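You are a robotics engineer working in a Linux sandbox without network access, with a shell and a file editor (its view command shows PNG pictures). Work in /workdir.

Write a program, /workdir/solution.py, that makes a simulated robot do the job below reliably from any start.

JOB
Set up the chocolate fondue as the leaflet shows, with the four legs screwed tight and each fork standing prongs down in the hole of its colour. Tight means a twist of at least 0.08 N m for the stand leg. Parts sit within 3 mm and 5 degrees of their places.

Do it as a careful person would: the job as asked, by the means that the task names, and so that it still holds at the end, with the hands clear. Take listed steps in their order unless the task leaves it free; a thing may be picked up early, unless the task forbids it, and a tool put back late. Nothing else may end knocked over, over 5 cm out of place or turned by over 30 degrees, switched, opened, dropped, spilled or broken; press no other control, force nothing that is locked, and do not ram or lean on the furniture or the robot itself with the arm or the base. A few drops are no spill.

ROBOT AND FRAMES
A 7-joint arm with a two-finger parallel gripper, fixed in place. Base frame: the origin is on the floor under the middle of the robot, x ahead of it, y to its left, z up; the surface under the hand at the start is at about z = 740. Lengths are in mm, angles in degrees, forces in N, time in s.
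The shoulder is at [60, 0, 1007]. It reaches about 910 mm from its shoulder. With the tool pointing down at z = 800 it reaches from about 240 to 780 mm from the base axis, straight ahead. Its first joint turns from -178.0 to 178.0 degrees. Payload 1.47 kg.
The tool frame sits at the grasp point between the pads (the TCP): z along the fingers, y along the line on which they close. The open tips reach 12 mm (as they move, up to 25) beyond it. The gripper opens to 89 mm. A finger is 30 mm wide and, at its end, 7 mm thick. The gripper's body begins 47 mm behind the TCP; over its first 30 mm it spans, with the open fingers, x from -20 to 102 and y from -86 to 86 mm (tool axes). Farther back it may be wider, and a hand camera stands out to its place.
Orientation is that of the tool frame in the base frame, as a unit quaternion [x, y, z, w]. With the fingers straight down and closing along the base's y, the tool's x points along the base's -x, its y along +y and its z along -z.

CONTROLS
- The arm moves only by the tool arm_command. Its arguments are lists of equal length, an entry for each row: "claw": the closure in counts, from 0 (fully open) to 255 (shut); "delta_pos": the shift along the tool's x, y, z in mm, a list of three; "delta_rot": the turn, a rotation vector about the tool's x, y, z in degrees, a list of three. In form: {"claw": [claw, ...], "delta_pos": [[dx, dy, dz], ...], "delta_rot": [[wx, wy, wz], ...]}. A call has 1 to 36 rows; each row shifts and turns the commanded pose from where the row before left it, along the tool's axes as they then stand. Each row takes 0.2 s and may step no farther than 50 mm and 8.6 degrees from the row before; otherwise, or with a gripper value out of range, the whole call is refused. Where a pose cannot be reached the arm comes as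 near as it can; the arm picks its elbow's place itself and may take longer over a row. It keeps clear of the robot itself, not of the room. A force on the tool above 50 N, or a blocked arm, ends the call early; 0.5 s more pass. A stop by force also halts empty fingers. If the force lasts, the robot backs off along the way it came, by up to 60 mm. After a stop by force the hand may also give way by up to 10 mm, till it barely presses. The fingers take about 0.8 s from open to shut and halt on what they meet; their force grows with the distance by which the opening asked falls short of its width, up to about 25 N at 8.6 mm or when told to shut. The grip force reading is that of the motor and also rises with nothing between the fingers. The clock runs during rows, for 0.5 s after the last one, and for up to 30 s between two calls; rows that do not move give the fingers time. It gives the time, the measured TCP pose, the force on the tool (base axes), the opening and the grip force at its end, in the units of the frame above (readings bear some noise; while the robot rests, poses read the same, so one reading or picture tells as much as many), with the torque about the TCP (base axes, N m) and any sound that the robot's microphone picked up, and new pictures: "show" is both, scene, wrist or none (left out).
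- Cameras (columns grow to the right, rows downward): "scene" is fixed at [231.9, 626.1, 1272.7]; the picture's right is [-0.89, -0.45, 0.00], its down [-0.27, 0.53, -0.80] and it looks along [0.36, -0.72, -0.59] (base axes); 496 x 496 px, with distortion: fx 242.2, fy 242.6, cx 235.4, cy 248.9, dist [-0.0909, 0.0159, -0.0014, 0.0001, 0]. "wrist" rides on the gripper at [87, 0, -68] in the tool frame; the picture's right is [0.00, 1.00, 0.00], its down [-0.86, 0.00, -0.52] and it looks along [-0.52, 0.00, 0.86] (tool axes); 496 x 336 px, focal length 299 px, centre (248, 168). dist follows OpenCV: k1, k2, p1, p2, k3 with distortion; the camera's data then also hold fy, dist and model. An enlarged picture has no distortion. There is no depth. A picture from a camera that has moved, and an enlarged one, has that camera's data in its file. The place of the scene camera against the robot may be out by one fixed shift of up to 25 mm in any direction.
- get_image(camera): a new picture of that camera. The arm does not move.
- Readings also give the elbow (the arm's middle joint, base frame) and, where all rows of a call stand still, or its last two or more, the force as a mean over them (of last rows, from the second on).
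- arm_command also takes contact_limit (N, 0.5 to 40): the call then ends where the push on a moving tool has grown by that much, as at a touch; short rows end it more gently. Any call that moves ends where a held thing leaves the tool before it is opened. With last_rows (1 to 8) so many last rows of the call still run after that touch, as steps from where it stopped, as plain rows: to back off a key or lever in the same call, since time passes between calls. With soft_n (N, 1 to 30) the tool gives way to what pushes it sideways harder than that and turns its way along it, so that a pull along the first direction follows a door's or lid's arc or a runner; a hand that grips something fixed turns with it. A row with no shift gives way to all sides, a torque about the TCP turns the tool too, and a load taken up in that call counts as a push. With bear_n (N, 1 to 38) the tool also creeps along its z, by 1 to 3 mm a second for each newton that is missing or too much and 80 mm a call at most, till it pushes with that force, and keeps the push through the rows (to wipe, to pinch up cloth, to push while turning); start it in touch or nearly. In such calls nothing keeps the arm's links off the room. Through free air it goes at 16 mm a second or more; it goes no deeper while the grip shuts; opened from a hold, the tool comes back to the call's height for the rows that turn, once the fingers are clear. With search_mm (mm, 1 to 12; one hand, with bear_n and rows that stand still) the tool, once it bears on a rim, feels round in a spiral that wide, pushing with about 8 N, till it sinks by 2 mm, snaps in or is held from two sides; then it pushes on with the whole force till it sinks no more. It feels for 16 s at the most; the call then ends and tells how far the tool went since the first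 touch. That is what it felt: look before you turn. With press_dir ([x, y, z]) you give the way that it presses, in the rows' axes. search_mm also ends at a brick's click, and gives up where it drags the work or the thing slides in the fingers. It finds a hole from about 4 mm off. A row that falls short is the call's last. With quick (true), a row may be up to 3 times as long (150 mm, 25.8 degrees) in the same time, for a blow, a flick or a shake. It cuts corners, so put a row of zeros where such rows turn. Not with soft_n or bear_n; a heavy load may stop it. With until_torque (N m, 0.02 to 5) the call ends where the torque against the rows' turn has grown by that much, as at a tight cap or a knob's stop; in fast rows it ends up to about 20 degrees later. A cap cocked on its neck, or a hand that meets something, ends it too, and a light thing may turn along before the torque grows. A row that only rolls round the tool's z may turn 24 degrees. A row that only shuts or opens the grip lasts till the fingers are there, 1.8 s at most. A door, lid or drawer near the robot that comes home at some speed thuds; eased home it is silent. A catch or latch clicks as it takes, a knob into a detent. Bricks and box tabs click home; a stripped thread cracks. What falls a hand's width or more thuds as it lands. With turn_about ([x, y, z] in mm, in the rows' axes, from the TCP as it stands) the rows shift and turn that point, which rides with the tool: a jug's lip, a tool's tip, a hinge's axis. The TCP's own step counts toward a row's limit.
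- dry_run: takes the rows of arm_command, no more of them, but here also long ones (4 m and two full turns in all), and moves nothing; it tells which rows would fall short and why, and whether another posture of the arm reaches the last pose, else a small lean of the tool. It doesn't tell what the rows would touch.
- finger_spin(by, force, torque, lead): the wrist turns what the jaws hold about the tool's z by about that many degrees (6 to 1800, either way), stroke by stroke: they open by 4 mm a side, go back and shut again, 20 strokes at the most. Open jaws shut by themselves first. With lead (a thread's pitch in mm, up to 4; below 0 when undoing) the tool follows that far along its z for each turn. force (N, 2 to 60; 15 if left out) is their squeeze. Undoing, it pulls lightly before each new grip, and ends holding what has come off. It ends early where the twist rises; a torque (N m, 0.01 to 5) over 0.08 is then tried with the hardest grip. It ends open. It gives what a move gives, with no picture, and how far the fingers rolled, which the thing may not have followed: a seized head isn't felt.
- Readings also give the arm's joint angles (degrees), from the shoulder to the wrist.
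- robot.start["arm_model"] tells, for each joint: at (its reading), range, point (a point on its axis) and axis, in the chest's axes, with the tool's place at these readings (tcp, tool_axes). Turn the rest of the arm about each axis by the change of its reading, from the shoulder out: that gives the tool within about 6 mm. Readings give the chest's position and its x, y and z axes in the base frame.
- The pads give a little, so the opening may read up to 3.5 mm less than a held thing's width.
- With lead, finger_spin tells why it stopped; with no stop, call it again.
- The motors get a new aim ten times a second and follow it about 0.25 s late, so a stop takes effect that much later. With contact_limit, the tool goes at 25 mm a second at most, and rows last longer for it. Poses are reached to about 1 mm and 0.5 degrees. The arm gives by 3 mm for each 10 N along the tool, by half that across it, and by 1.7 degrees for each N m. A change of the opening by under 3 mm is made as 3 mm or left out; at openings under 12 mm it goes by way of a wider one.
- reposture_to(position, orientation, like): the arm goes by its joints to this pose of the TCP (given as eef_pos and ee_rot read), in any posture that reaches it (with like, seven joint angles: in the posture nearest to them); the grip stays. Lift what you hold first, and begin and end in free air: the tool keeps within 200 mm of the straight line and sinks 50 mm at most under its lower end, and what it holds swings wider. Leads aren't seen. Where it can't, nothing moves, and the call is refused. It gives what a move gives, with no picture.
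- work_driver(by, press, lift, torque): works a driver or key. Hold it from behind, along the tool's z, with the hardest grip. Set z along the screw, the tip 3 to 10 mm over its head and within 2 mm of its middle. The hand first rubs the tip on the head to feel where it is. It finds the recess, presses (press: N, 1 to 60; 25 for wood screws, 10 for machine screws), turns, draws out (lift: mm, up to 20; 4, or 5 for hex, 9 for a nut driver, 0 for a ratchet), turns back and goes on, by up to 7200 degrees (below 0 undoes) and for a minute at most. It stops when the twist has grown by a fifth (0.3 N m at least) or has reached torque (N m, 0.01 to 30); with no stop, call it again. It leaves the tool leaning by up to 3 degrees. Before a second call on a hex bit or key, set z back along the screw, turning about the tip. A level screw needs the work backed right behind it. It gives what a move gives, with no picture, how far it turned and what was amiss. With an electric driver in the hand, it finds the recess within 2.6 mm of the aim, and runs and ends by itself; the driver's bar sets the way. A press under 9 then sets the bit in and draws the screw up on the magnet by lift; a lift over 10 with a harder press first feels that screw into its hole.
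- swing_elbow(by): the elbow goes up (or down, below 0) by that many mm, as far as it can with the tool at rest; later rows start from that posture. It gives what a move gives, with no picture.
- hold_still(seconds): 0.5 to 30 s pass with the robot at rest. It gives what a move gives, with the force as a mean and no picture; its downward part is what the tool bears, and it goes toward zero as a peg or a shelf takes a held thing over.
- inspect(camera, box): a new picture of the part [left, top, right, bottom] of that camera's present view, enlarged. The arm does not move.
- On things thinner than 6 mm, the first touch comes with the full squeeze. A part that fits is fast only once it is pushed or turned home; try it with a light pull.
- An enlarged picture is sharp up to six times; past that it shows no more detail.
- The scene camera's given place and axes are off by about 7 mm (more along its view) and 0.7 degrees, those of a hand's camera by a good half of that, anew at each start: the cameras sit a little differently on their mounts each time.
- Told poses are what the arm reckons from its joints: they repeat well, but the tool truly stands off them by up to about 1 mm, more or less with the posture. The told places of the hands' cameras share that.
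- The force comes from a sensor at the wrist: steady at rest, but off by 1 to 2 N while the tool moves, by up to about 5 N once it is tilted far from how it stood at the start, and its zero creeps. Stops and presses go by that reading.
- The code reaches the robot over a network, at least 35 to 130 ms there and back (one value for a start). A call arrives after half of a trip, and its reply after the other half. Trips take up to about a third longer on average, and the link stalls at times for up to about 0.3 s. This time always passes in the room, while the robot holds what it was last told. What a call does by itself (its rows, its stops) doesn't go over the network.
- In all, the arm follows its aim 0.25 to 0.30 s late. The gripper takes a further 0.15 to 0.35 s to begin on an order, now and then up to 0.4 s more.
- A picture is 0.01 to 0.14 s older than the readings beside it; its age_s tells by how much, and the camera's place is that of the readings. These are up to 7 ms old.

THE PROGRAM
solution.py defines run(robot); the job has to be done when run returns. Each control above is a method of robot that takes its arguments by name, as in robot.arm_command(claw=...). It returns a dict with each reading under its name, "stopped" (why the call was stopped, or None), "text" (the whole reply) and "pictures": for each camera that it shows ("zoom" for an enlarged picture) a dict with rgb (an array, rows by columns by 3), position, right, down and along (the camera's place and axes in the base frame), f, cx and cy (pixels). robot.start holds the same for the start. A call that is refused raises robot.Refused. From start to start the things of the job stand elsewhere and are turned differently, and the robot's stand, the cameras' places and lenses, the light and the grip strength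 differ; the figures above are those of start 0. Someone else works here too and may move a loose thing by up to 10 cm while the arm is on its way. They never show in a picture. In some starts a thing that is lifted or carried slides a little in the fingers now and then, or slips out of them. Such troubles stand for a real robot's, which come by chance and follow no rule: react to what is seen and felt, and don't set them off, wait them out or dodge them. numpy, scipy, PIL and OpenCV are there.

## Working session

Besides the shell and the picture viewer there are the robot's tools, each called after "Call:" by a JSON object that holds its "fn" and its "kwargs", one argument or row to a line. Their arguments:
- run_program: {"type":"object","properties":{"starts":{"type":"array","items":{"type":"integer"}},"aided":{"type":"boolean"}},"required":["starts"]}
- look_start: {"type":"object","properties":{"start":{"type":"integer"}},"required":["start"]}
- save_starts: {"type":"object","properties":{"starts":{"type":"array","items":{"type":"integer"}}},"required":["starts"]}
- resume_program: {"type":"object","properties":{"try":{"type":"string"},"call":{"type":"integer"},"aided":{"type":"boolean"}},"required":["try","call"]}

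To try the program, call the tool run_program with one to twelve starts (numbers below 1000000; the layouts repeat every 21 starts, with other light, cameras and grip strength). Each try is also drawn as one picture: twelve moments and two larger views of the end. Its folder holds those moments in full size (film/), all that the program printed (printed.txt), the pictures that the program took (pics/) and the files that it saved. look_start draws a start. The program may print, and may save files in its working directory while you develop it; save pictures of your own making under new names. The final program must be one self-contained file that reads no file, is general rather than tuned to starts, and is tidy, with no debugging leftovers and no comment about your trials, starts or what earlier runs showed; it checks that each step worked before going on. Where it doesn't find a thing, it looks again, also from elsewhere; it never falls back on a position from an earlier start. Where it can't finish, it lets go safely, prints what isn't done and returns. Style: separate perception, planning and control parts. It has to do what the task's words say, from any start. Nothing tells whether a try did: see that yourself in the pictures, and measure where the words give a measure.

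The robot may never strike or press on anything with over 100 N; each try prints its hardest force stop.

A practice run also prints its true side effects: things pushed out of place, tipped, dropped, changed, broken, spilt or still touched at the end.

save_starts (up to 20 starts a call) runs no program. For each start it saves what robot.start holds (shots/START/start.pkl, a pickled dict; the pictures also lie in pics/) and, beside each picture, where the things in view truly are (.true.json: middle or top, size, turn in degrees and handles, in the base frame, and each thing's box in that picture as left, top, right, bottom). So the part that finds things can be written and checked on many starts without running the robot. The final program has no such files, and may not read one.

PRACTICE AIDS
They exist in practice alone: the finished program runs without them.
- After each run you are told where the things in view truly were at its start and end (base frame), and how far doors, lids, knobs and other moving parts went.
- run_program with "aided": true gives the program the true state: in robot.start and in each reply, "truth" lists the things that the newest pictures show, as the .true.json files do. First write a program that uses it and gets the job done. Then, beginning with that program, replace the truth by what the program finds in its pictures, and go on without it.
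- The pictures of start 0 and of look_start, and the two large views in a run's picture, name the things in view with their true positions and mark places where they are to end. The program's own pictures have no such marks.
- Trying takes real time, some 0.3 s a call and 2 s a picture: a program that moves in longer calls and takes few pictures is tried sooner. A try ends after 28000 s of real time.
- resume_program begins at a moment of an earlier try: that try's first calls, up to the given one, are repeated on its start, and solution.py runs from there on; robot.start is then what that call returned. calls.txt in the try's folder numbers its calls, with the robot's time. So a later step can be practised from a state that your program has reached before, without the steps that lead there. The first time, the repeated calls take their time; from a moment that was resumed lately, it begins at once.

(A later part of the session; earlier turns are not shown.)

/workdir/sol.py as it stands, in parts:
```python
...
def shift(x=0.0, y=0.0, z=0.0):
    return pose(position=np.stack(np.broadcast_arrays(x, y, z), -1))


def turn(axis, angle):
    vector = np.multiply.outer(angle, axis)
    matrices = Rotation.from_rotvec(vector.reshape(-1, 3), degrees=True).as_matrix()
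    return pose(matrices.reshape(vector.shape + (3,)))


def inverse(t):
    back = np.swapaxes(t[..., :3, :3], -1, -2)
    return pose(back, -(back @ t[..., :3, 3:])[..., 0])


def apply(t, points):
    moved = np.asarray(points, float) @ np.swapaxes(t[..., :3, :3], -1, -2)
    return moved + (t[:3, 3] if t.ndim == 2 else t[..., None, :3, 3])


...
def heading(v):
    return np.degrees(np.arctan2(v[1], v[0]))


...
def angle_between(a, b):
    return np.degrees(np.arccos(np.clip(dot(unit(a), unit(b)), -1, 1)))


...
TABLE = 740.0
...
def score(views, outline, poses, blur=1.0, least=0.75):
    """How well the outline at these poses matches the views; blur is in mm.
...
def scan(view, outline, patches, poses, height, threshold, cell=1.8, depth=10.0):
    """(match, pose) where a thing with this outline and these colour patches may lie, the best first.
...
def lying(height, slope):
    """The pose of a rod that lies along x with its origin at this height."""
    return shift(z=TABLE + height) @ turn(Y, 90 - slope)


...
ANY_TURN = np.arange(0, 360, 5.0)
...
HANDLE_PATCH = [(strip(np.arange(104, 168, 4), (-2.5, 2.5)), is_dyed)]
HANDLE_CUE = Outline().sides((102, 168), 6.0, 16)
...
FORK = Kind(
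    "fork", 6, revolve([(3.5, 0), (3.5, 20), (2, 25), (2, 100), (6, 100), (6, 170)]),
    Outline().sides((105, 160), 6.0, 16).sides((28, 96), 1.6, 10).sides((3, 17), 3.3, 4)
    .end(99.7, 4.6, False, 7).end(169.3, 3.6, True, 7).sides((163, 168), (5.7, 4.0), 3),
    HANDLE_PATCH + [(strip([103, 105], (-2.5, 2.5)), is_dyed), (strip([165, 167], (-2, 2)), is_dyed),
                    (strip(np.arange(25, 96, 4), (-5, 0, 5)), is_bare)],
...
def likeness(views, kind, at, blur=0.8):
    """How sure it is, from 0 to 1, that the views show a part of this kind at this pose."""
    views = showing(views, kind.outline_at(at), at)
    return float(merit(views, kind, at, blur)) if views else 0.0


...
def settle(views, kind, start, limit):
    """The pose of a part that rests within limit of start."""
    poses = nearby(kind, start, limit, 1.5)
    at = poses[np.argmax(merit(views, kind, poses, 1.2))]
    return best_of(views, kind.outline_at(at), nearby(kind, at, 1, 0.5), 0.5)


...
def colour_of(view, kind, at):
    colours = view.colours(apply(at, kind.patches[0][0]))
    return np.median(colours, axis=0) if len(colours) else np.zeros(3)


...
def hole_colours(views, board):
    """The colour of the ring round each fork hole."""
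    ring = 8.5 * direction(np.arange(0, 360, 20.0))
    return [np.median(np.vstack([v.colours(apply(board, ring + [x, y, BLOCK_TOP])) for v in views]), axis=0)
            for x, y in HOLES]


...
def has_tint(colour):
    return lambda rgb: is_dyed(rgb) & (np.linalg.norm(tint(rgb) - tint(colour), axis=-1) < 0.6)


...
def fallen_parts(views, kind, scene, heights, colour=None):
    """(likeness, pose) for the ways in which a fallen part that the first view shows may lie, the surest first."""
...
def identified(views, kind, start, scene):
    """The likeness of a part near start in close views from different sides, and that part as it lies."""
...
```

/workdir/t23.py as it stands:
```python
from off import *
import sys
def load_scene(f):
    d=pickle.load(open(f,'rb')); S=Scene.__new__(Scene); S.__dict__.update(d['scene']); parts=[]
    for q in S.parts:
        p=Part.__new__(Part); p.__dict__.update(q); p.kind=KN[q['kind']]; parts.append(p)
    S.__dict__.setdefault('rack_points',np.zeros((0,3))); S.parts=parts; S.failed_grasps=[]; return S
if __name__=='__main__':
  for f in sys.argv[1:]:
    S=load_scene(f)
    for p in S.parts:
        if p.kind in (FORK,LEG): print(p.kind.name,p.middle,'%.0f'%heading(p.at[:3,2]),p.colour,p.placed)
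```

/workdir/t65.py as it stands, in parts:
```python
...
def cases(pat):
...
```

```bash
cd /workdir && grep -h "on_seat fork" runs/027*/log.txt | grep -o "fork \[[^]]*\] y[-0-9.]* t[0-9]*" | grep -o "t[0-9]*$" | sort | uniq -c | tr '\n' ' '; cat > t72.py <<'EOF'
from t65 import *
import sol
for c in cases('runs/023_start139'):
    if c['found'] and 'NOTHING' in c['found']:
        S=load_scene(c['state']); V=[kv(f) for f in c['wide']]; aim=np.r_[c['from'][:2],TABLE+30]; print(c['call'],c['true'])
        col=S.hole_colours[0]
        for v in V:
            at=shift(*c['true'][:2])@turn(Z,heading(S.board[:3,1]))@shift(-85)@lying(6,0)
            a=settle([v],FORK,at,6); print(' true-start',apply(inverse(S.board),apply(a,FORK.middle)),'%.2f %.2f'%(likeness([v],FORK,a),score([v],FORK.outline,a,.8)),colour_of(v,FORK,a),has_tint(col)(colour_of(v,FORK,a)))
        poses=turn(Z,ANY_TURN[:36])@lying(6,0)
        print([(round(float(m),2),apply(inverse(S.board),apply(t,135*Z)).round()) for m,t in scan(V[0],HANDLE_CUE,[(HANDLE_PATCH[0][0],has_tint(col))],poses,TABLE+6,.05)[:4]])
        print([(round(s,2),apply(inverse(S.board),apply(t,FORK.middle)).round(),int(angle_between(t[:3,2],Z))) for s,t in fallen_parts(V,FORK,S,(15,),col)])
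        print(identified(V,FORK,a,S)[0])
EOF
python3 t72.py
```

```text
      3 t1       9 t2      16 t3 89 [749. -40. 746.]
 true-start [ 97.77 -35.11   7.16] 0.63 0.63 [17.19 62.22 21.22] True
 true-start [ 97.27 -35.6    7.16] 0.62 0.62 [16.3  61.71 22.32] True
 true-start [ 98.21 -35.61   7.16] 0.45 0.47 [17.06 54.41 20.93] True
 true-start [ 96.4  -40.08   7.16] 0.35 0.37 [97.38 91.69 47.8 ] False
[(0.71, array([97., 34.,  7.])), (0.71, array([98., 12.,  7.])), (0.61, array([100.,  -9.,   7.])), (0.1, array([ 84., 108.,   7.]))]
[(0.38, array([ 97., -36.,   5.]), 86)]
0.4095130059504872Traceback (most recent call last):
  File "/workdir/t72.py", line 5, in <module>
    S=load_scene(c['state']); V=[kv(f) for f in c['wide']]; aim=np.r_[c['from'][:2],TABLE+30]; print(c['call'],c['true'])
                                                ~^^^^^^^^
TypeError: 'NoneType' object is not iterable
```

Call:
{"fn": "run_program", "kwargs": {
  "starts": [156,157,158,159,160,161,162,163,164,165,166,167],
  "aided": true
}}

```text
start 156: the program ran to its end; ended at 2560 s after 1369 calls; force stops 0; side effects: none; picture: runs/028_start156/film.png
truly, at the start (base frame, mm): fondue board middle [467.0, 448.0, 782.0], turned -42.0 degrees; tea light holder middle [352.0, 310.0, 748.0], turned -124.0 degrees; tea light middle [344.0, 189.0, 749.0], turned -39.0 degrees; pot ring middle [515.0, 76.0, 747.0], turned 112.0 degrees; fondue pot middle [757.0, 313.0, 771.0], turned 23.0 degrees; fondue pot lid middle [437.0, 236.0, 760.0], turned -139.0 degrees; dipping dish middle [288.0, 375.0, 756.0], turned -152.0 degrees; dipping dish middle [212.0, 437.0, 756.0], turned -66.0 degrees; dipping dish middle [12.0, 539.0, 756.0], turned -146.0 degrees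; dipping dish middle [87.0, 493.0, 756.0], turned 8.0 degrees; fondue fork middle [232.0, 648.0, 764.0], turned -42.0 degrees; fondue fork middle [148.0, 725.0, 764.0], turned -42.0 degrees; fondue fork middle [288.0, 597.0, 764.0], turned -42.0 degrees; fondue fork middle [204.0, 674.0, 764.0], turned -42.0 degrees; fondue fork middle [260.0, 623.0, 764.0], turned -42.0 degrees; fondue fork middle [176.0, 700.0, 764.0], turned -42.0 degrees
truly, at the end (base frame, mm): fondue board middle [466.0, 447.0, 782.0], turned -42.0 degrees; pot ring middle [466.0, 447.0, 839.0], turned 138.0 degrees; fondue pot middle [446.0, 423.0, 861.0], turned -42.0 degrees; fondue pot lid middle [468.0, 447.0, 906.0], turned -120.0 degrees; dipping dish middle [384.0, 544.0, 772.0], turned -146.0 degrees; dipping dish middle [572.0, 375.0, 772.0], turned -110.0 degrees; dipping dish middle [525.0, 323.0, 772.0], turned 157.0 degrees; dipping dish middle [337.0, 492.0, 772.0], turned -19.0 degrees; fondue fork middle [398.0, 601.0, 849.0], turned -74.0 degrees; fondue fork middle [427.0, 579.0, 849.0], turned -96.0 degrees; fondue fork middle [455.0, 558.0, 849.0], turned -74.0 degrees; fondue fork middle [575.0, 448.0, 849.0], turned 34.0 degrees; fondue fork middle [601.0, 425.0, 849.0], turned 27.0 degrees; fondue fork middle [627.0, 403.0, 849.0], turned 15.0 degrees; stand leg middle [463.0, 503.0, 802.0], turned -132.0 degrees

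start 157: the program ran to its end; ended at 2499 s after 1422 calls; force stops 0; side effects: none; picture: runs/028_start157/film.png
truly, at the start (base frame, mm): fondue board middle [498.0, 400.0, 782.0], turned -45.0 degrees; tea light holder middle [359.0, 337.0, 748.0], turned -120.0 degrees; tea light middle [426.0, 283.0, 749.0], turned -50.0 degrees; pot ring middle [546.0, 28.0, 747.0], turned 142.0 degrees; fondue pot middle [781.0, 228.0, 771.0], turned 18.0 degrees; fondue pot lid middle [400.0, 139.0, 760.0], turned 178.0 degrees; dipping dish middle [272.0, 275.0, 756.0], turned 180.0 degrees; dipping dish middle [247.0, 427.0, 756.0], turned 7.0 degrees; dipping dish middle [117.0, 466.0, 756.0], turned 163.0 degrees; dipping dish middle [40.0, 559.0, 756.0], turned 167.0 degrees; fondue fork middle [258.0, 622.0, 764.0], turned -35.0 degrees; fondue fork middle [165.0, 688.0, 764.0], turned -35.0 degrees; fondue fork middle [320.0, 579.0, 764.0], turned -35.0 degrees; fondue fork middle [227.0, 644.0, 764.0], turned -35.0 degrees; fondue fork middle [289.0, 600.0, 764.0], turned -35.0 degrees; fondue fork middle [196.0, 666.0, 764.0], turned -35.0 degrees
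truly, at the end (base frame, mm): fondue board middle [496.0, 396.0, 782.0], turned -45.0 degrees; tea light holder middle [496.0, 397.0, 764.0], turned -150.0 degrees; tea light middle [496.0, 397.0, 772.0], turned -53.0 degrees; pot ring middle [497.0, 396.0, 839.0], turned -135.0 degrees; fondue pot middle [475.0, 373.0, 861.0], turned -43.0 degrees; fondue pot lid middle [497.0, 396.0, 906.0], turned -162.0 degrees; dipping dish middle [418.0, 498.0, 772.0], turned 167.0 degrees; dipping dish middle [598.0, 321.0, 772.0], turned -24.0 degrees; dipping dish middle [369.0, 448.0, 772.0], turned 133.0 degrees; dipping dish middle [550.0, 271.0, 772.0], turned 108.0 degrees; fondue fork middle [442.0, 556.0, 849.0], turned -79.0 degrees; fondue fork middle [466.0, 532.0, 849.0], turned -71.0 degrees; fondue fork middle [491.0, 508.0, 849.0], turned -81.0 degrees; fondue fork middle [606.0, 392.0, 849.0], turned 10.0 degrees; fondue fork middle [631.0, 369.0, 849.0], turned 10.0 degrees; fondue fork middle [654.0, 345.0, 849.0], turned 12.0 degrees

start 158: the program ran to its end; ended at 1989 s after 1078 calls; force stops 0; side effects: none; picture: runs/028_start158/film.png
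truly, at the start (base frame, mm): fondue board middle [522.0, -388.0, 782.0], turned -138.0 degrees; tea light holder middle [371.0, -203.0, 748.0], turned 67.0 degrees; tea light middle [437.0, -259.0, 749.0], turned -129.0 degrees; pot ring middle [226.0, -509.0, 747.0], turned -46.0 degrees; fondue pot middle [340.0, -621.0, 771.0], turned -62.0 degrees; fondue pot lid middle [274.0, -279.0, 760.0], turned 139.0 degrees; dipping dish middle [437.0, -135.0, 756.0], turned 61.0 degrees; dipping dish middle [546.0, -116.0, 756.0], turned -94.0 degrees; dipping dish middle [641.0, -62.0, 756.0], turned -60.0 degrees; dipping dish middle [582.0, 9.0, 756.0], turned 117.0 degrees; fondue fork middle [739.0, -165.0, 764.0], turned -138.0 degrees; fondue fork middle [824.0, -89.0, 764.0], turned -138.0 degrees; fondue fork middle [683.0, -216.0, 764.0], turned -138.0 degrees; fondue fork middle [767.0, -140.0, 764.0], turned -138.0 degrees; fondue fork middle [711.0, -191.0, 764.0], turned -138.0 degrees; fondue fork middle [795.0, -114.0, 764.0], turned -138.0 degrees
truly, at the end (base frame, mm): fondue board middle [521.0, -387.0, 782.0], turned -137.0 degrees; tea light holder middle [521.0, -388.0, 764.0], turned 65.0 degrees; tea light middle [522.0, -389.0, 772.0], turned -162.0 degrees; pot ring middle [521.0, -388.0, 839.0], turned -47.0 degrees; fondue pot middle [499.0, -364.0, 861.0], turned -137.0 degrees; fondue pot lid middle [521.0, -387.0, 906.0], turned 151.0 degrees; dipping dish middle [625.0, -315.0, 772.0], turned 43.0 degrees; dipping dish middle [439.0, -486.0, 772.0], turned -126.0 degrees; dipping dish middle [391.0, -434.0, 772.0], turned -108.0 degrees; dipping dish middle [578.0, -263.0, 772.0], turned 85.0 degrees; fondue fork middle [683.0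, -335.0, 849.0], turned 172.0 degrees; fondue fork middle [658.0, -358.0, 849.0], turned 158.0 degrees; fondue fork middle [631.0, -381.0, 849.0], turned -171.0 degrees; fondue fork middle [512.0, -497.0, 849.0], turned -84.0 degrees; fondue fork middle [486.0, -520.0, 849.0], turned -65.0 degrees; fondue fork middle [462.0, -544.0, 849.0], turned -82.0 degrees

start 159: the program ran to its end; ended at 2383 s after 1342 calls; force stops 0; side effects: none; picture: runs/028_start159/film.png
truly, at the start (base frame, mm): fondue board middle [635.0, -20.0, 782.0], turned -90.0 degrees; tea light holder middle [461.0, 57.0, 748.0], turned 140.0 degrees; tea light middle [472.0, -23.0, 749.0], turned -58.0 degrees; pot ring middle [423.0, -309.0, 747.0], turned -69.0 degrees; fondue pot middle [666.0, -297.0, 771.0], turned 2.0 degrees; fondue pot lid middle [421.0, -130.0, 760.0], turned 74.0 degrees; dipping dish middle [390.0, 171.0, 756.0], turned -82.0 degrees; dipping dish middle [488.0, 214.0, 756.0], turned -180.0 degrees; dipping dish middle [498.0, 323.0, 756.0], turned 167.0 degrees; dipping dish middle [445.0, 419.0, 756.0], turned -172.0 degrees; fondue fork middle [641.0, 298.0, 764.0], turned -85.0 degrees; fondue fork middle [632.0, 411.0, 764.0], turned -85.0 degrees; fondue fork middle [648.0, 222.0, 764.0], turned -85.0 degrees; fondue fork middle [638.0, 336.0, 764.0], turned -85.0 degrees; fondue fork middle [645.0, 260.0, 764.0], turned -85.0 degrees; fondue fork middle [635.0, 373.0, 764.0], turned -85.0 degrees
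truly, at the end (base frame, mm): fondue board middle [634.0, -20.0, 782.0], turned -90.0 degrees; tea light holder middle [635.0, -20.0, 764.0], turned 125.0 degrees; tea light middle [635.0, -19.0, 772.0], turned -59.0 degrees; pot ring middle [635.0, -20.0, 839.0], turned 0.0 degrees; fondue pot middle [603.0, -20.0, 861.0], turned -89.0 degrees; fondue pot lid middle [636.0, -19.0, 906.0], turned 89.0 degrees; dipping dish middle [652.0, 106.0, 772.0], turned -99.0 degrees; dipping dish middle [651.0, -147.0, 772.0], turned 134.0 degrees; dipping dish middle [582.0, 106.0, 772.0], turned 138.0 degrees; dipping dish middle [582.0, -146.0, 772.0], turned 127.0 degrees; fondue fork middle [711.0, 130.0, 849.0], turned -121.0 degrees; fondue fork middle [709.0, 95.0, 849.0], turned -140.0 degrees; fondue fork middle [709.0, 60.0, 849.0], turned -152.0 degrees; fondue fork middle [708.0, -101.0, 849.0], turned -18.0 degrees; fondue fork middle [706.0, -141.0, 849.0], turned -18.0 degrees; fondue fork middle [705.0, -176.0, 849.0], turned -33.0 degrees

start 160: the program ran to its end; ended at 2263 s after 1163 calls; force stops 0; side effects: none; picture: runs/028_start160/film.png
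truly, at the start (base frame, mm): fondue board middle [653.0, -2.0, 782.0], turned -91.0 degrees; tea light holder middle [496.0, 18.0, 748.0], turned -155.0 degrees; tea light middle [453.0, 246.0, 749.0], turned 8.0 degrees; pot ring middle [511.0, -290.0, 747.0], turned -85.0 degrees; fondue pot middle [665.0, -318.0, 771.0], turned 0.0 degrees; fondue pot lid middle [466.0, -147.0, 760.0], turned -178.0 degrees; dipping dish middle [387.0, 148.0, 756.0], turned -36.0 degrees; dipping dish middle [378.0, 273.0, 756.0], turned -32.0 degrees; dipping dish middle [503.0, 94.0, 756.0], turned 2.0 degrees; dipping dish middle [438.0, 374.0, 756.0], turned 57.0 degrees; fondue fork middle [645.0, 297.0, 764.0], turned -91.0 degrees; fondue fork middle [647.0, 411.0, 764.0], turned -91.0 degrees; fondue fork middle [644.0, 221.0, 764.0], turned -91.0 degrees; fondue fork middle [646.0, 335.0, 764.0], turned -91.0 degrees; fondue fork middle [644.0, 259.0, 764.0], turned -91.0 degrees; fondue fork middle [646.0, 373.0, 764.0], turned -91.0 degrees
truly, at the end (base frame, mm): fondue board middle [652.0, -2.0, 782.0], turned -91.0 degrees; tea light holder middle [653.0, -2.0, 764.0], turned 175.0 degrees; tea light middle [653.0, -2.0, 772.0], turned -23.0 degrees; pot ring middle [653.0, -2.0, 839.0], turned -91.0 degrees; fondue pot middle [620.0, -3.0, 861.0], turned -88.0 degrees; fondue pot lid middle [653.0, -3.0, 906.0], turned -164.0 degrees; dipping dish middle [671.0, 124.0, 772.0], turned -51.0 degrees; dipping dish middle [668.0, -128.0, 772.0], turned -79.0 degrees; dipping dish middle [601.0, 125.0, 772.0], turned -13.0 degrees; dipping dish middle [598.0, -128.0, 772.0], turned 3.0 degrees; fondue fork middle [729.0, 152.0, 849.0], turned -140.0 degrees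; fondue fork middle [724.0, 117.0, 849.0], turned -139.0 degrees; fondue fork middle [724.0, 84.0, 849.0], turned -124.0 degrees; fondue fork middle [725.0, -83.0, 849.0], turned -17.0 degrees; fondue fork middle [723.0, -121.0, 849.0], turned -50.0 degrees; fondue fork middle [725.0, -152.0, 849.0], turned -33.0 degrees

start 161: the program ran to its end; ended at 2262 s after 1214 calls; force stops 0; side effects: none; picture: runs/028_start161/film.png
truly, at the start (base frame, mm): fondue board middle [428.0, 470.0, 782.0], turned -45.0 degrees; tea light holder middle [215.0, 363.0, 748.0], turned 124.0 degrees; tea light middle [306.0, 336.0, 749.0], turned -25.0 degrees; pot ring middle [526.0, 181.0, 747.0], turned -55.0 degrees; fondue pot middle [647.0, 293.0, 771.0], turned 45.0 degrees; fondue pot lid middle [369.0, 249.0, 760.0], turned -133.0 degrees; dipping dish middle [240.0, 280.0, 756.0], turned -145.0 degrees; dipping dish middle [153.0, 521.0, 756.0], turned 45.0 degrees; dipping dish middle [180.0, 441.0, 756.0], turned 144.0 degrees; dipping dish middle [27.0, 514.0, 756.0], turned -120.0 degrees; fondue fork middle [207.0, 659.0, 764.0], turned -44.0 degrees; fondue fork middle [125.0, 738.0, 764.0], turned -44.0 degrees; fondue fork middle [262.0, 606.0, 764.0], turned -44.0 degrees; fondue fork middle [180.0, 685.0, 764.0], turned -44.0 degrees; fondue fork middle [235.0, 632.0, 764.0], turned -44.0 degrees; fondue fork middle [153.0, 711.0, 764.0], turned -44.0 degrees
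truly, at the end (base frame, mm): fondue board middle [426.0, 468.0, 782.0], turned -45.0 degrees; pot ring middle [426.0, 468.0, 839.0], turned -45.0 degrees; fondue pot middle [404.0, 445.0, 861.0], turned -45.0 degrees; fondue pot lid middle [427.0, 468.0, 906.0], turned -118.0 degrees; dipping dish middle [348.0, 569.0, 772.0], turned -144.0 degrees; dipping dish middle [479.0, 342.0, 772.0], turned 15.0 degrees; dipping dish middle [528.0, 392.0, 772.0], turned 115.0 degrees; dipping dish middle [299.0, 519.0, 772.0], turned -149.0 degrees; fondue fork middle [367.0, 629.0, 849.0], turned -78.0 degrees; fondue fork middle [395.0, 604.0, 849.0], turned -81.0 degrees; fondue fork middle [414.0, 579.0, 849.0], turned -93.0 degrees; fondue fork middle [535.0, 465.0, 849.0], turned 27.0 degrees; fondue fork middle [561.0, 434.0, 849.0], turned -1.0 degrees; fondue fork middle [584.0, 416.0, 849.0], turned 13.0 degrees; stand leg middle [425.0, 525.0, 802.0], turned 61.0 degrees; stand leg middle [369.0, 468.0, 802.0], turned 116.0 degrees

start 162: the program ran to its end; ended at 2316 s after 1258 calls; force stops 0; side effects: none; picture: runs/028_start162/film.png
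truly, at the start (base frame, mm): fondue board middle [634.0, 91.0, 782.0], turned -92.0 degrees; tea light holder middle [485.0, 200.0, 748.0], turned 70.0 degrees; tea light middle [401.0, 211.0, 749.0], turned -173.0 degrees; pot ring middle [416.0, -213.0, 747.0], turned 80.0 degrees; fondue pot middle [594.0, -199.0, 771.0], turned 2.0 degrees; fondue pot lid middle [443.0, 61.0, 760.0], turned 156.0 degrees; dipping dish middle [388.0, 319.0, 756.0], turned 23.0 degrees; dipping dish middle [507.0, 419.0, 756.0], turned 92.0 degrees; dipping dish middle [412.0, 445.0, 756.0], turned 171.0 degrees; dipping dish middle [500.0, 319.0, 756.0], turned 159.0 degrees; fondue fork middle [639.0, 380.0, 764.0], turned -90.0 degrees; fondue fork middle [640.0, 494.0, 764.0], turned -90.0 degrees; fondue fork middle [639.0, 304.0, 764.0], turned -90.0 degrees; fondue fork middle [640.0, 418.0, 764.0], turned -90.0 degrees; fondue fork middle [639.0, 342.0, 764.0], turned -90.0 degrees; fondue fork middle [640.0, 456.0, 764.0], turned -90.0 degrees
truly, at the end (base frame, mm): fondue board middle [632.0, 91.0, 782.0], turned -92.0 degrees; tea light middle [632.0, 91.0, 772.0], turned 152.0 degrees; pot ring middle [632.0, 91.0, 839.0], turned 88.0 degrees; fondue pot middle [600.0, 91.0, 861.0], turned -91.0 degrees; fondue pot lid middle [633.0, 90.0, 906.0], turned 153.0 degrees; dipping dish middle [654.0, 217.0, 772.0], turned 2.0 degrees; dipping dish middle [576.0, -34.0, 772.0], turned 60.0 degrees; dipping dish middle [584.0, 219.0, 772.0], turned 139.0 degrees; dipping dish middle [646.0, -36.0, 772.0], turned 129.0 degrees; fondue fork middle [707.0, 243.0, 849.0], turned -127.0 degrees; fondue fork middle [711.0, 204.0, 849.0], turned -142.0 degrees; fondue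 fork middle [710.0, 171.0, 849.0], turned -126.0 degrees; fondue fork middle [704.0, 8.0, 849.0], turned -20.0 degrees; fondue fork middle [702.0, -33.0, 849.0], turned -7.0 degrees; fondue fork middle [702.0, -60.0, 849.0], turned -41.0 degrees; stand leg middle [593.0, 132.0, 802.0], turned -80.0 degrees

start 163: the program ran to its end; ended at 2686 s after 1403 calls; force stops 0; side effects: none; picture: runs/028_start163/film.png
truly, at the start (base frame, mm): fondue board middle [523.0, 386.0, 782.0], turned -44.0 degrees; tea light holder middle [350.0, 361.0, 748.0], turned -141.0 degrees; tea light middle [218.0, 504.0, 749.0], turned -142.0 degrees; pot ring middle [531.0, 47.0, 747.0], turned -138.0 degrees; fondue pot middle [858.0, 220.0, 771.0], turned 132.0 degrees; fondue pot lid middle [444.0, 167.0, 760.0], turned -140.0 degrees; dipping dish middle [347.0, 246.0, 756.0], turned -49.0 degrees; dipping dish middle [248.0, 307.0, 756.0], turned 6.0 degrees; dipping dish middle [192.0, 383.0, 756.0], turned 64.0 degrees; dipping dish middle [111.0, 530.0, 756.0], turned 54.0 degrees; fondue fork middle [281.0, 620.0, 764.0], turned -32.0 degrees; fondue fork middle [184.0, 680.0, 764.0], turned -32.0 degrees; fondue fork middle [345.0, 580.0, 764.0], turned -32.0 degrees; fondue fork middle [248.0, 640.0, 764.0], turned -32.0 degrees; fondue fork middle [313.0, 600.0, 764.0], turned -32.0 degrees; fondue fork middle [216.0, 660.0, 764.0], turned -32.0 degrees
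truly, at the end (base frame, mm): fondue board middle [520.0, 383.0, 782.0], turned -43.0 degrees; pot ring middle [521.0, 383.0, 839.0], turned -133.0 degrees; fondue pot middle [498.0, 360.0, 861.0], turned -46.0 degrees; fondue pot lid middle [521.0, 383.0, 906.0], turned -123.0 degrees; dipping dish middle [625.0, 309.0, 772.0], turned -61.0 degrees; dipping dish middle [440.0, 482.0, 772.0], turned -12.0 degrees; dipping dish middle [393.0, 431.0, 772.0], turned 39.0 degrees; dipping dish middle [575.0, 258.0, 772.0], turned -3.0 degrees; fondue fork middle [462.0, 540.0, 849.0], turned -93.0 degrees; fondue fork middle [488.0, 517.0, 849.0], turned -92.0 degrees; fondue fork middle [509.0, 494.0, 849.0], turned -105.0 degrees; fondue fork middle [633.0, 376.0, 849.0], turned 27.0 degrees; fondue fork middle [657.0, 352.0, 849.0], turned 13.0 degrees; fondue fork middle [680.0, 336.0, 849.0], turned 14.0 degrees; stand leg middle [464.0, 381.0, 802.0], turned 49.0 degrees; stand leg middle [519.0, 440.0, 802.0], turned -131.0 degrees

start 164: the program ran to its end; ended at 2337 s after 1286 calls; force stops 0; side effects: none; picture: runs/028_start164/film.png
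truly, at the start (base frame, mm): fondue board middle [652.0, -27.0, 782.0], turned -90.0 degrees; tea light holder middle [476.0, 102.0, 748.0], turned 151.0 degrees; tea light middle [366.0, 132.0, 749.0], turned -124.0 degrees; pot ring middle [484.0, -311.0, 747.0], turned 38.0 degrees; fondue pot middle [658.0, -310.0, 771.0], turned -5.0 degrees; fondue pot lid middle [434.0, -119.0, 760.0], turned 44.0 degrees; dipping dish middle [397.0, 443.0, 756.0], turned -69.0 degrees; dipping dish middle [483.0, 245.0, 756.0], turned 102.0 degrees; dipping dish middle [414.0, 10.0, 756.0], turned -3.0 degrees; dipping dish middle [403.0, 329.0, 756.0], turned 80.0 degrees; fondue fork middle [619.0, 285.0, 764.0], turned -81.0 degrees; fondue fork middle [602.0, 398.0, 764.0], turned -81.0 degrees; fondue fork middle [630.0, 210.0, 764.0], turned -81.0 degrees; fondue fork middle [613.0, 323.0, 764.0], turned -81.0 degrees; fondue fork middle [625.0, 248.0, 764.0], turned -81.0 degrees; fondue fork middle [608.0, 360.0, 764.0], turned -81.0 degrees
truly, at the end (base frame, mm): fondue board middle [651.0, -27.0, 782.0], turned -91.0 degrees; pot ring middle [652.0, -27.0, 839.0], turned 89.0 degrees; fondue pot middle [620.0, -26.0, 861.0], turned -91.0 degrees; fondue pot lid middle [653.0, -26.0, 906.0], turned 58.0 degrees; dipping dish middle [598.0, -152.0, 772.0], turned -130.0 degrees; dipping dish middle [600.0, 100.0, 772.0], turned 87.0 degrees; dipping dish middle [670.0, 99.0, 772.0], turned 12.0 degrees; dipping dish middle [668.0, -154.0, 772.0], turned 19.0 degrees; fondue fork middle [729.0, 123.0, 849.0], turned -124.0 degrees; fondue fork middle [727.0, 91.0, 849.0], turned -155.0 degrees; fondue fork middle [725.0, 60.0, 849.0], turned -137.0 degrees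; fondue fork middle [722.0, -115.0, 849.0], turned -17.0 degrees; fondue fork middle [722.0, -149.0, 849.0], turned -18.0 degrees; fondue fork middle [723.0, -180.0, 849.0], turned -36.0 degrees; stand leg middle [611.0, -67.0, 802.0], turned 60.0 degrees; stand leg middle [692.0, 13.0, 802.0], turned 150.0 degrees

start 165: the program ran to its end; ended at 2677 s after 1378 calls; force stops 0; side effects: none; picture: runs/028_start165/film.png
truly, at the start (base frame, mm): fondue board middle [635.0, 80.0, 782.0], turned -90.0 degrees; tea light holder middle [377.0, 222.0, 748.0], turned 112.0 degrees; tea light middle [376.0, 435.0, 749.0], turned 74.0 degrees; pot ring middle [500.0, -190.0, 747.0], turned -70.0 degrees; fondue pot middle [665.0, -217.0, 771.0], turned 0.0 degrees; fondue pot lid middle [413.0, -12.0, 760.0], turned -108.0 degrees; dipping dish middle [473.0, 175.0, 756.0], turned -61.0 degrees; dipping dish middle [426.0, 326.0, 756.0], turned 119.0 degrees; dipping dish middle [411.0, 567.0, 756.0], turned -83.0 degrees; dipping dish middle [696.0, 558.0, 756.0], turned 71.0 degrees; fondue fork middle [642.0, 368.0, 764.0], turned -97.0 degrees; fondue fork middle [655.0, 481.0, 764.0], turned -97.0 degrees; fondue fork middle [634.0, 293.0, 764.0], turned -97.0 degrees; fondue fork middle [647.0, 406.0, 764.0], turned -97.0 degrees; fondue fork middle [638.0, 330.0, 764.0], turned -97.0 degrees; fondue fork middle [651.0, 444.0, 764.0], turned -97.0 degrees
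truly, at the end (base frame, mm): fondue board middle [634.0, 79.0, 782.0], turned -90.0 degrees; tea light middle [635.0, 80.0, 772.0], turned 29.0 degrees; pot ring middle [634.0, 79.0, 839.0], turned 0.0 degrees; fondue pot middle [602.0, 79.0, 861.0], turned -91.0 degrees; fondue pot lid middle [634.0, 78.0, 906.0], turned -108.0 degrees; dipping dish middle [651.0, 205.0, 772.0], turned -61.0 degrees; dipping dish middle [651.0, -47.0, 772.0], turned 73.0 degrees; dipping dish middle [581.0, 206.0, 772.0], turned -158.0 degrees; dipping dish middle [581.0, -47.0, 772.0], turned 11.0 degrees; fondue fork middle [703.0, 233.0, 849.0], turned -123.0 degrees; fondue fork middle [708.0, 194.0, 849.0], turned -156.0 degrees; fondue fork middle [704.0, 165.0, 849.0], turned -123.0 degrees; fondue fork middle [705.0, -8.0, 849.0], turned -17.0 degrees; fondue fork middle [707.0, -42.0, 849.0], turned -2.0 degrees; fondue fork middle [708.0, -76.0, 849.0], turned -38.0 degrees; stand leg middle [594.0, 119.0, 802.0], turned -162.0 degrees

start 166: the program ran to its end; ended at 2099 s after 1150 calls; force stops 0; side effects: none; picture: runs/028_start166/film.png
truly, at the start (base frame, mm): fondue board middle [500.0, 403.0, 782.0], turned -45.0 degrees; tea light holder middle [326.0, 222.0, 748.0], turned 96.0 degrees; tea light middle [366.0, 142.0, 749.0], turned -137.0 degrees; pot ring middle [606.0, 121.0, 747.0], turned -30.0 degrees; fondue pot middle [725.0, 236.0, 771.0], turned 43.0 degrees; fondue pot lid middle [462.0, 188.0, 760.0], turned -135.0 degrees; dipping dish middle [326.0, 368.0, 756.0], turned 116.0 degrees; dipping dish middle [67.0, 548.0, 756.0], turned -158.0 degrees; dipping dish middle [117.0, 452.0, 756.0], turned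 27.0 degrees; dipping dish middle [248.0, 313.0, 756.0], turned 89.0 degrees; fondue fork middle [288.0, 624.0, 764.0], turned -47.0 degrees; fondue fork middle [209.0, 707.0, 764.0], turned -47.0 degrees; fondue fork middle [340.0, 569.0, 764.0], turned -47.0 degrees; fondue fork middle [262.0, 652.0, 764.0], turned -47.0 degrees; fondue fork middle [314.0, 597.0, 764.0], turned -47.0 degrees; fondue fork middle [235.0, 680.0, 764.0], turned -47.0 degrees
truly, at the end (base frame, mm): fondue board middle [499.0, 403.0, 782.0], turned -45.0 degrees; pot ring middle [499.0, 403.0, 839.0], turned -45.0 degrees; fondue pot middle [476.0, 381.0, 861.0], turned -45.0 degrees; fondue pot lid middle [500.0, 405.0, 906.0], turned -120.0 degrees; dipping dish middle [601.0, 326.0, 772.0], turned 84.0 degrees; dipping dish middle [552.0, 277.0, 772.0], turned 142.0 degrees; dipping dish middle [372.0, 455.0, 772.0], turned -3.0 degrees; dipping dish middle [421.0, 505.0, 772.0], turned 89.0 degrees; fondue fork middle [443.0, 562.0, 849.0], turned -93.0 degrees; fondue fork middle [463.0, 538.0, 849.0], turned -96.0 degrees; fondue fork middle [494.0, 514.0, 849.0], turned -95.0 degrees; fondue fork middle [611.0, 392.0, 849.0], turned 28.0 degrees; fondue fork middle [633.0, 375.0, 849.0], turned 28.0 degrees; fondue fork middle [659.0, 344.0, 849.0], turned 13.0 degrees; stand leg middle [499.0, 459.0, 802.0], turned -42.0 degrees; stand leg middle [442.0, 403.0, 802.0], turned -13.0 degrees

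start 167: the program ran to its end; ended at 2225 s after 1128 calls; force stops 0; side effects: none; picture: runs/028_start167/film.png
truly, at the start (base frame, mm): fondue board middle [506.0, 416.0, 782.0], turned -44.0 degrees; tea light holder middle [305.0, 386.0, 748.0], turned -144.0 degrees; tea light middle [251.0, 293.0, 749.0], turned 176.0 degrees; pot ring middle [490.0, 100.0, 747.0], turned -136.0 degrees; fondue pot middle [692.0, 179.0, 771.0], turned 37.0 degrees; fondue pot lid middle [377.0, 248.0, 760.0], turned 71.0 degrees; dipping dish middle [182.0, 365.0, 756.0], turned 21.0 degrees; dipping dish middle [226.0, 461.0, 756.0], turned -146.0 degrees; dipping dish middle [65.0, 567.0, 756.0], turned -123.0 degrees; dipping dish middle [116.0, 470.0, 756.0], turned 58.0 degrees; fondue fork middle [277.0, 602.0, 764.0], turned -45.0 degrees; fondue fork middle [197.0, 683.0, 764.0], turned -45.0 degrees; fondue fork middle [330.0, 548.0, 764.0], turned -45.0 degrees; fondue fork middle [250.0, 629.0, 764.0], turned -45.0 degrees; fondue fork middle [303.0, 575.0, 764.0], turned -45.0 degrees; fondue fork middle [223.0, 656.0, 764.0], turned -45.0 degrees
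truly, at the end (base frame, mm): fondue board middle [505.0, 415.0, 782.0], turned -44.0 degrees; tea light holder middle [505.0, 415.0, 764.0], turned -156.0 degrees; tea light middle [505.0, 415.0, 772.0], turned 162.0 degrees; pot ring middle [505.0, 415.0, 839.0], turned -134.0 degrees; fondue pot middle [483.0, 392.0, 861.0], turned -45.0 degrees; fondue pot lid middle [507.0, 415.0, 906.0], turned 72.0 degrees; dipping dish middle [427.0, 516.0, 772.0], turned 6.0 degrees; dipping dish middle [378.0, 466.0, 772.0], turned -160.0 degrees; dipping dish middle [560.0, 290.0, 772.0], turned 163.0 degrees; dipping dish middle [608.0, 340.0, 772.0], turned 16.0 degrees; fondue fork middle [444.0, 574.0, 849.0], turned -94.0 degrees; fondue fork middle [468.0, 551.0, 849.0], turned -95.0 degrees; fondue fork middle [499.0, 526.0, 849.0], turned -94.0 degrees; fondue fork middle [615.0, 413.0, 849.0], turned 13.0 degrees; fondue fork middle [639.0, 382.0, 849.0], turned -19.0 degrees; fondue fork middle [664.0, 365.0, 849.0], turned 12.0 degrees
```

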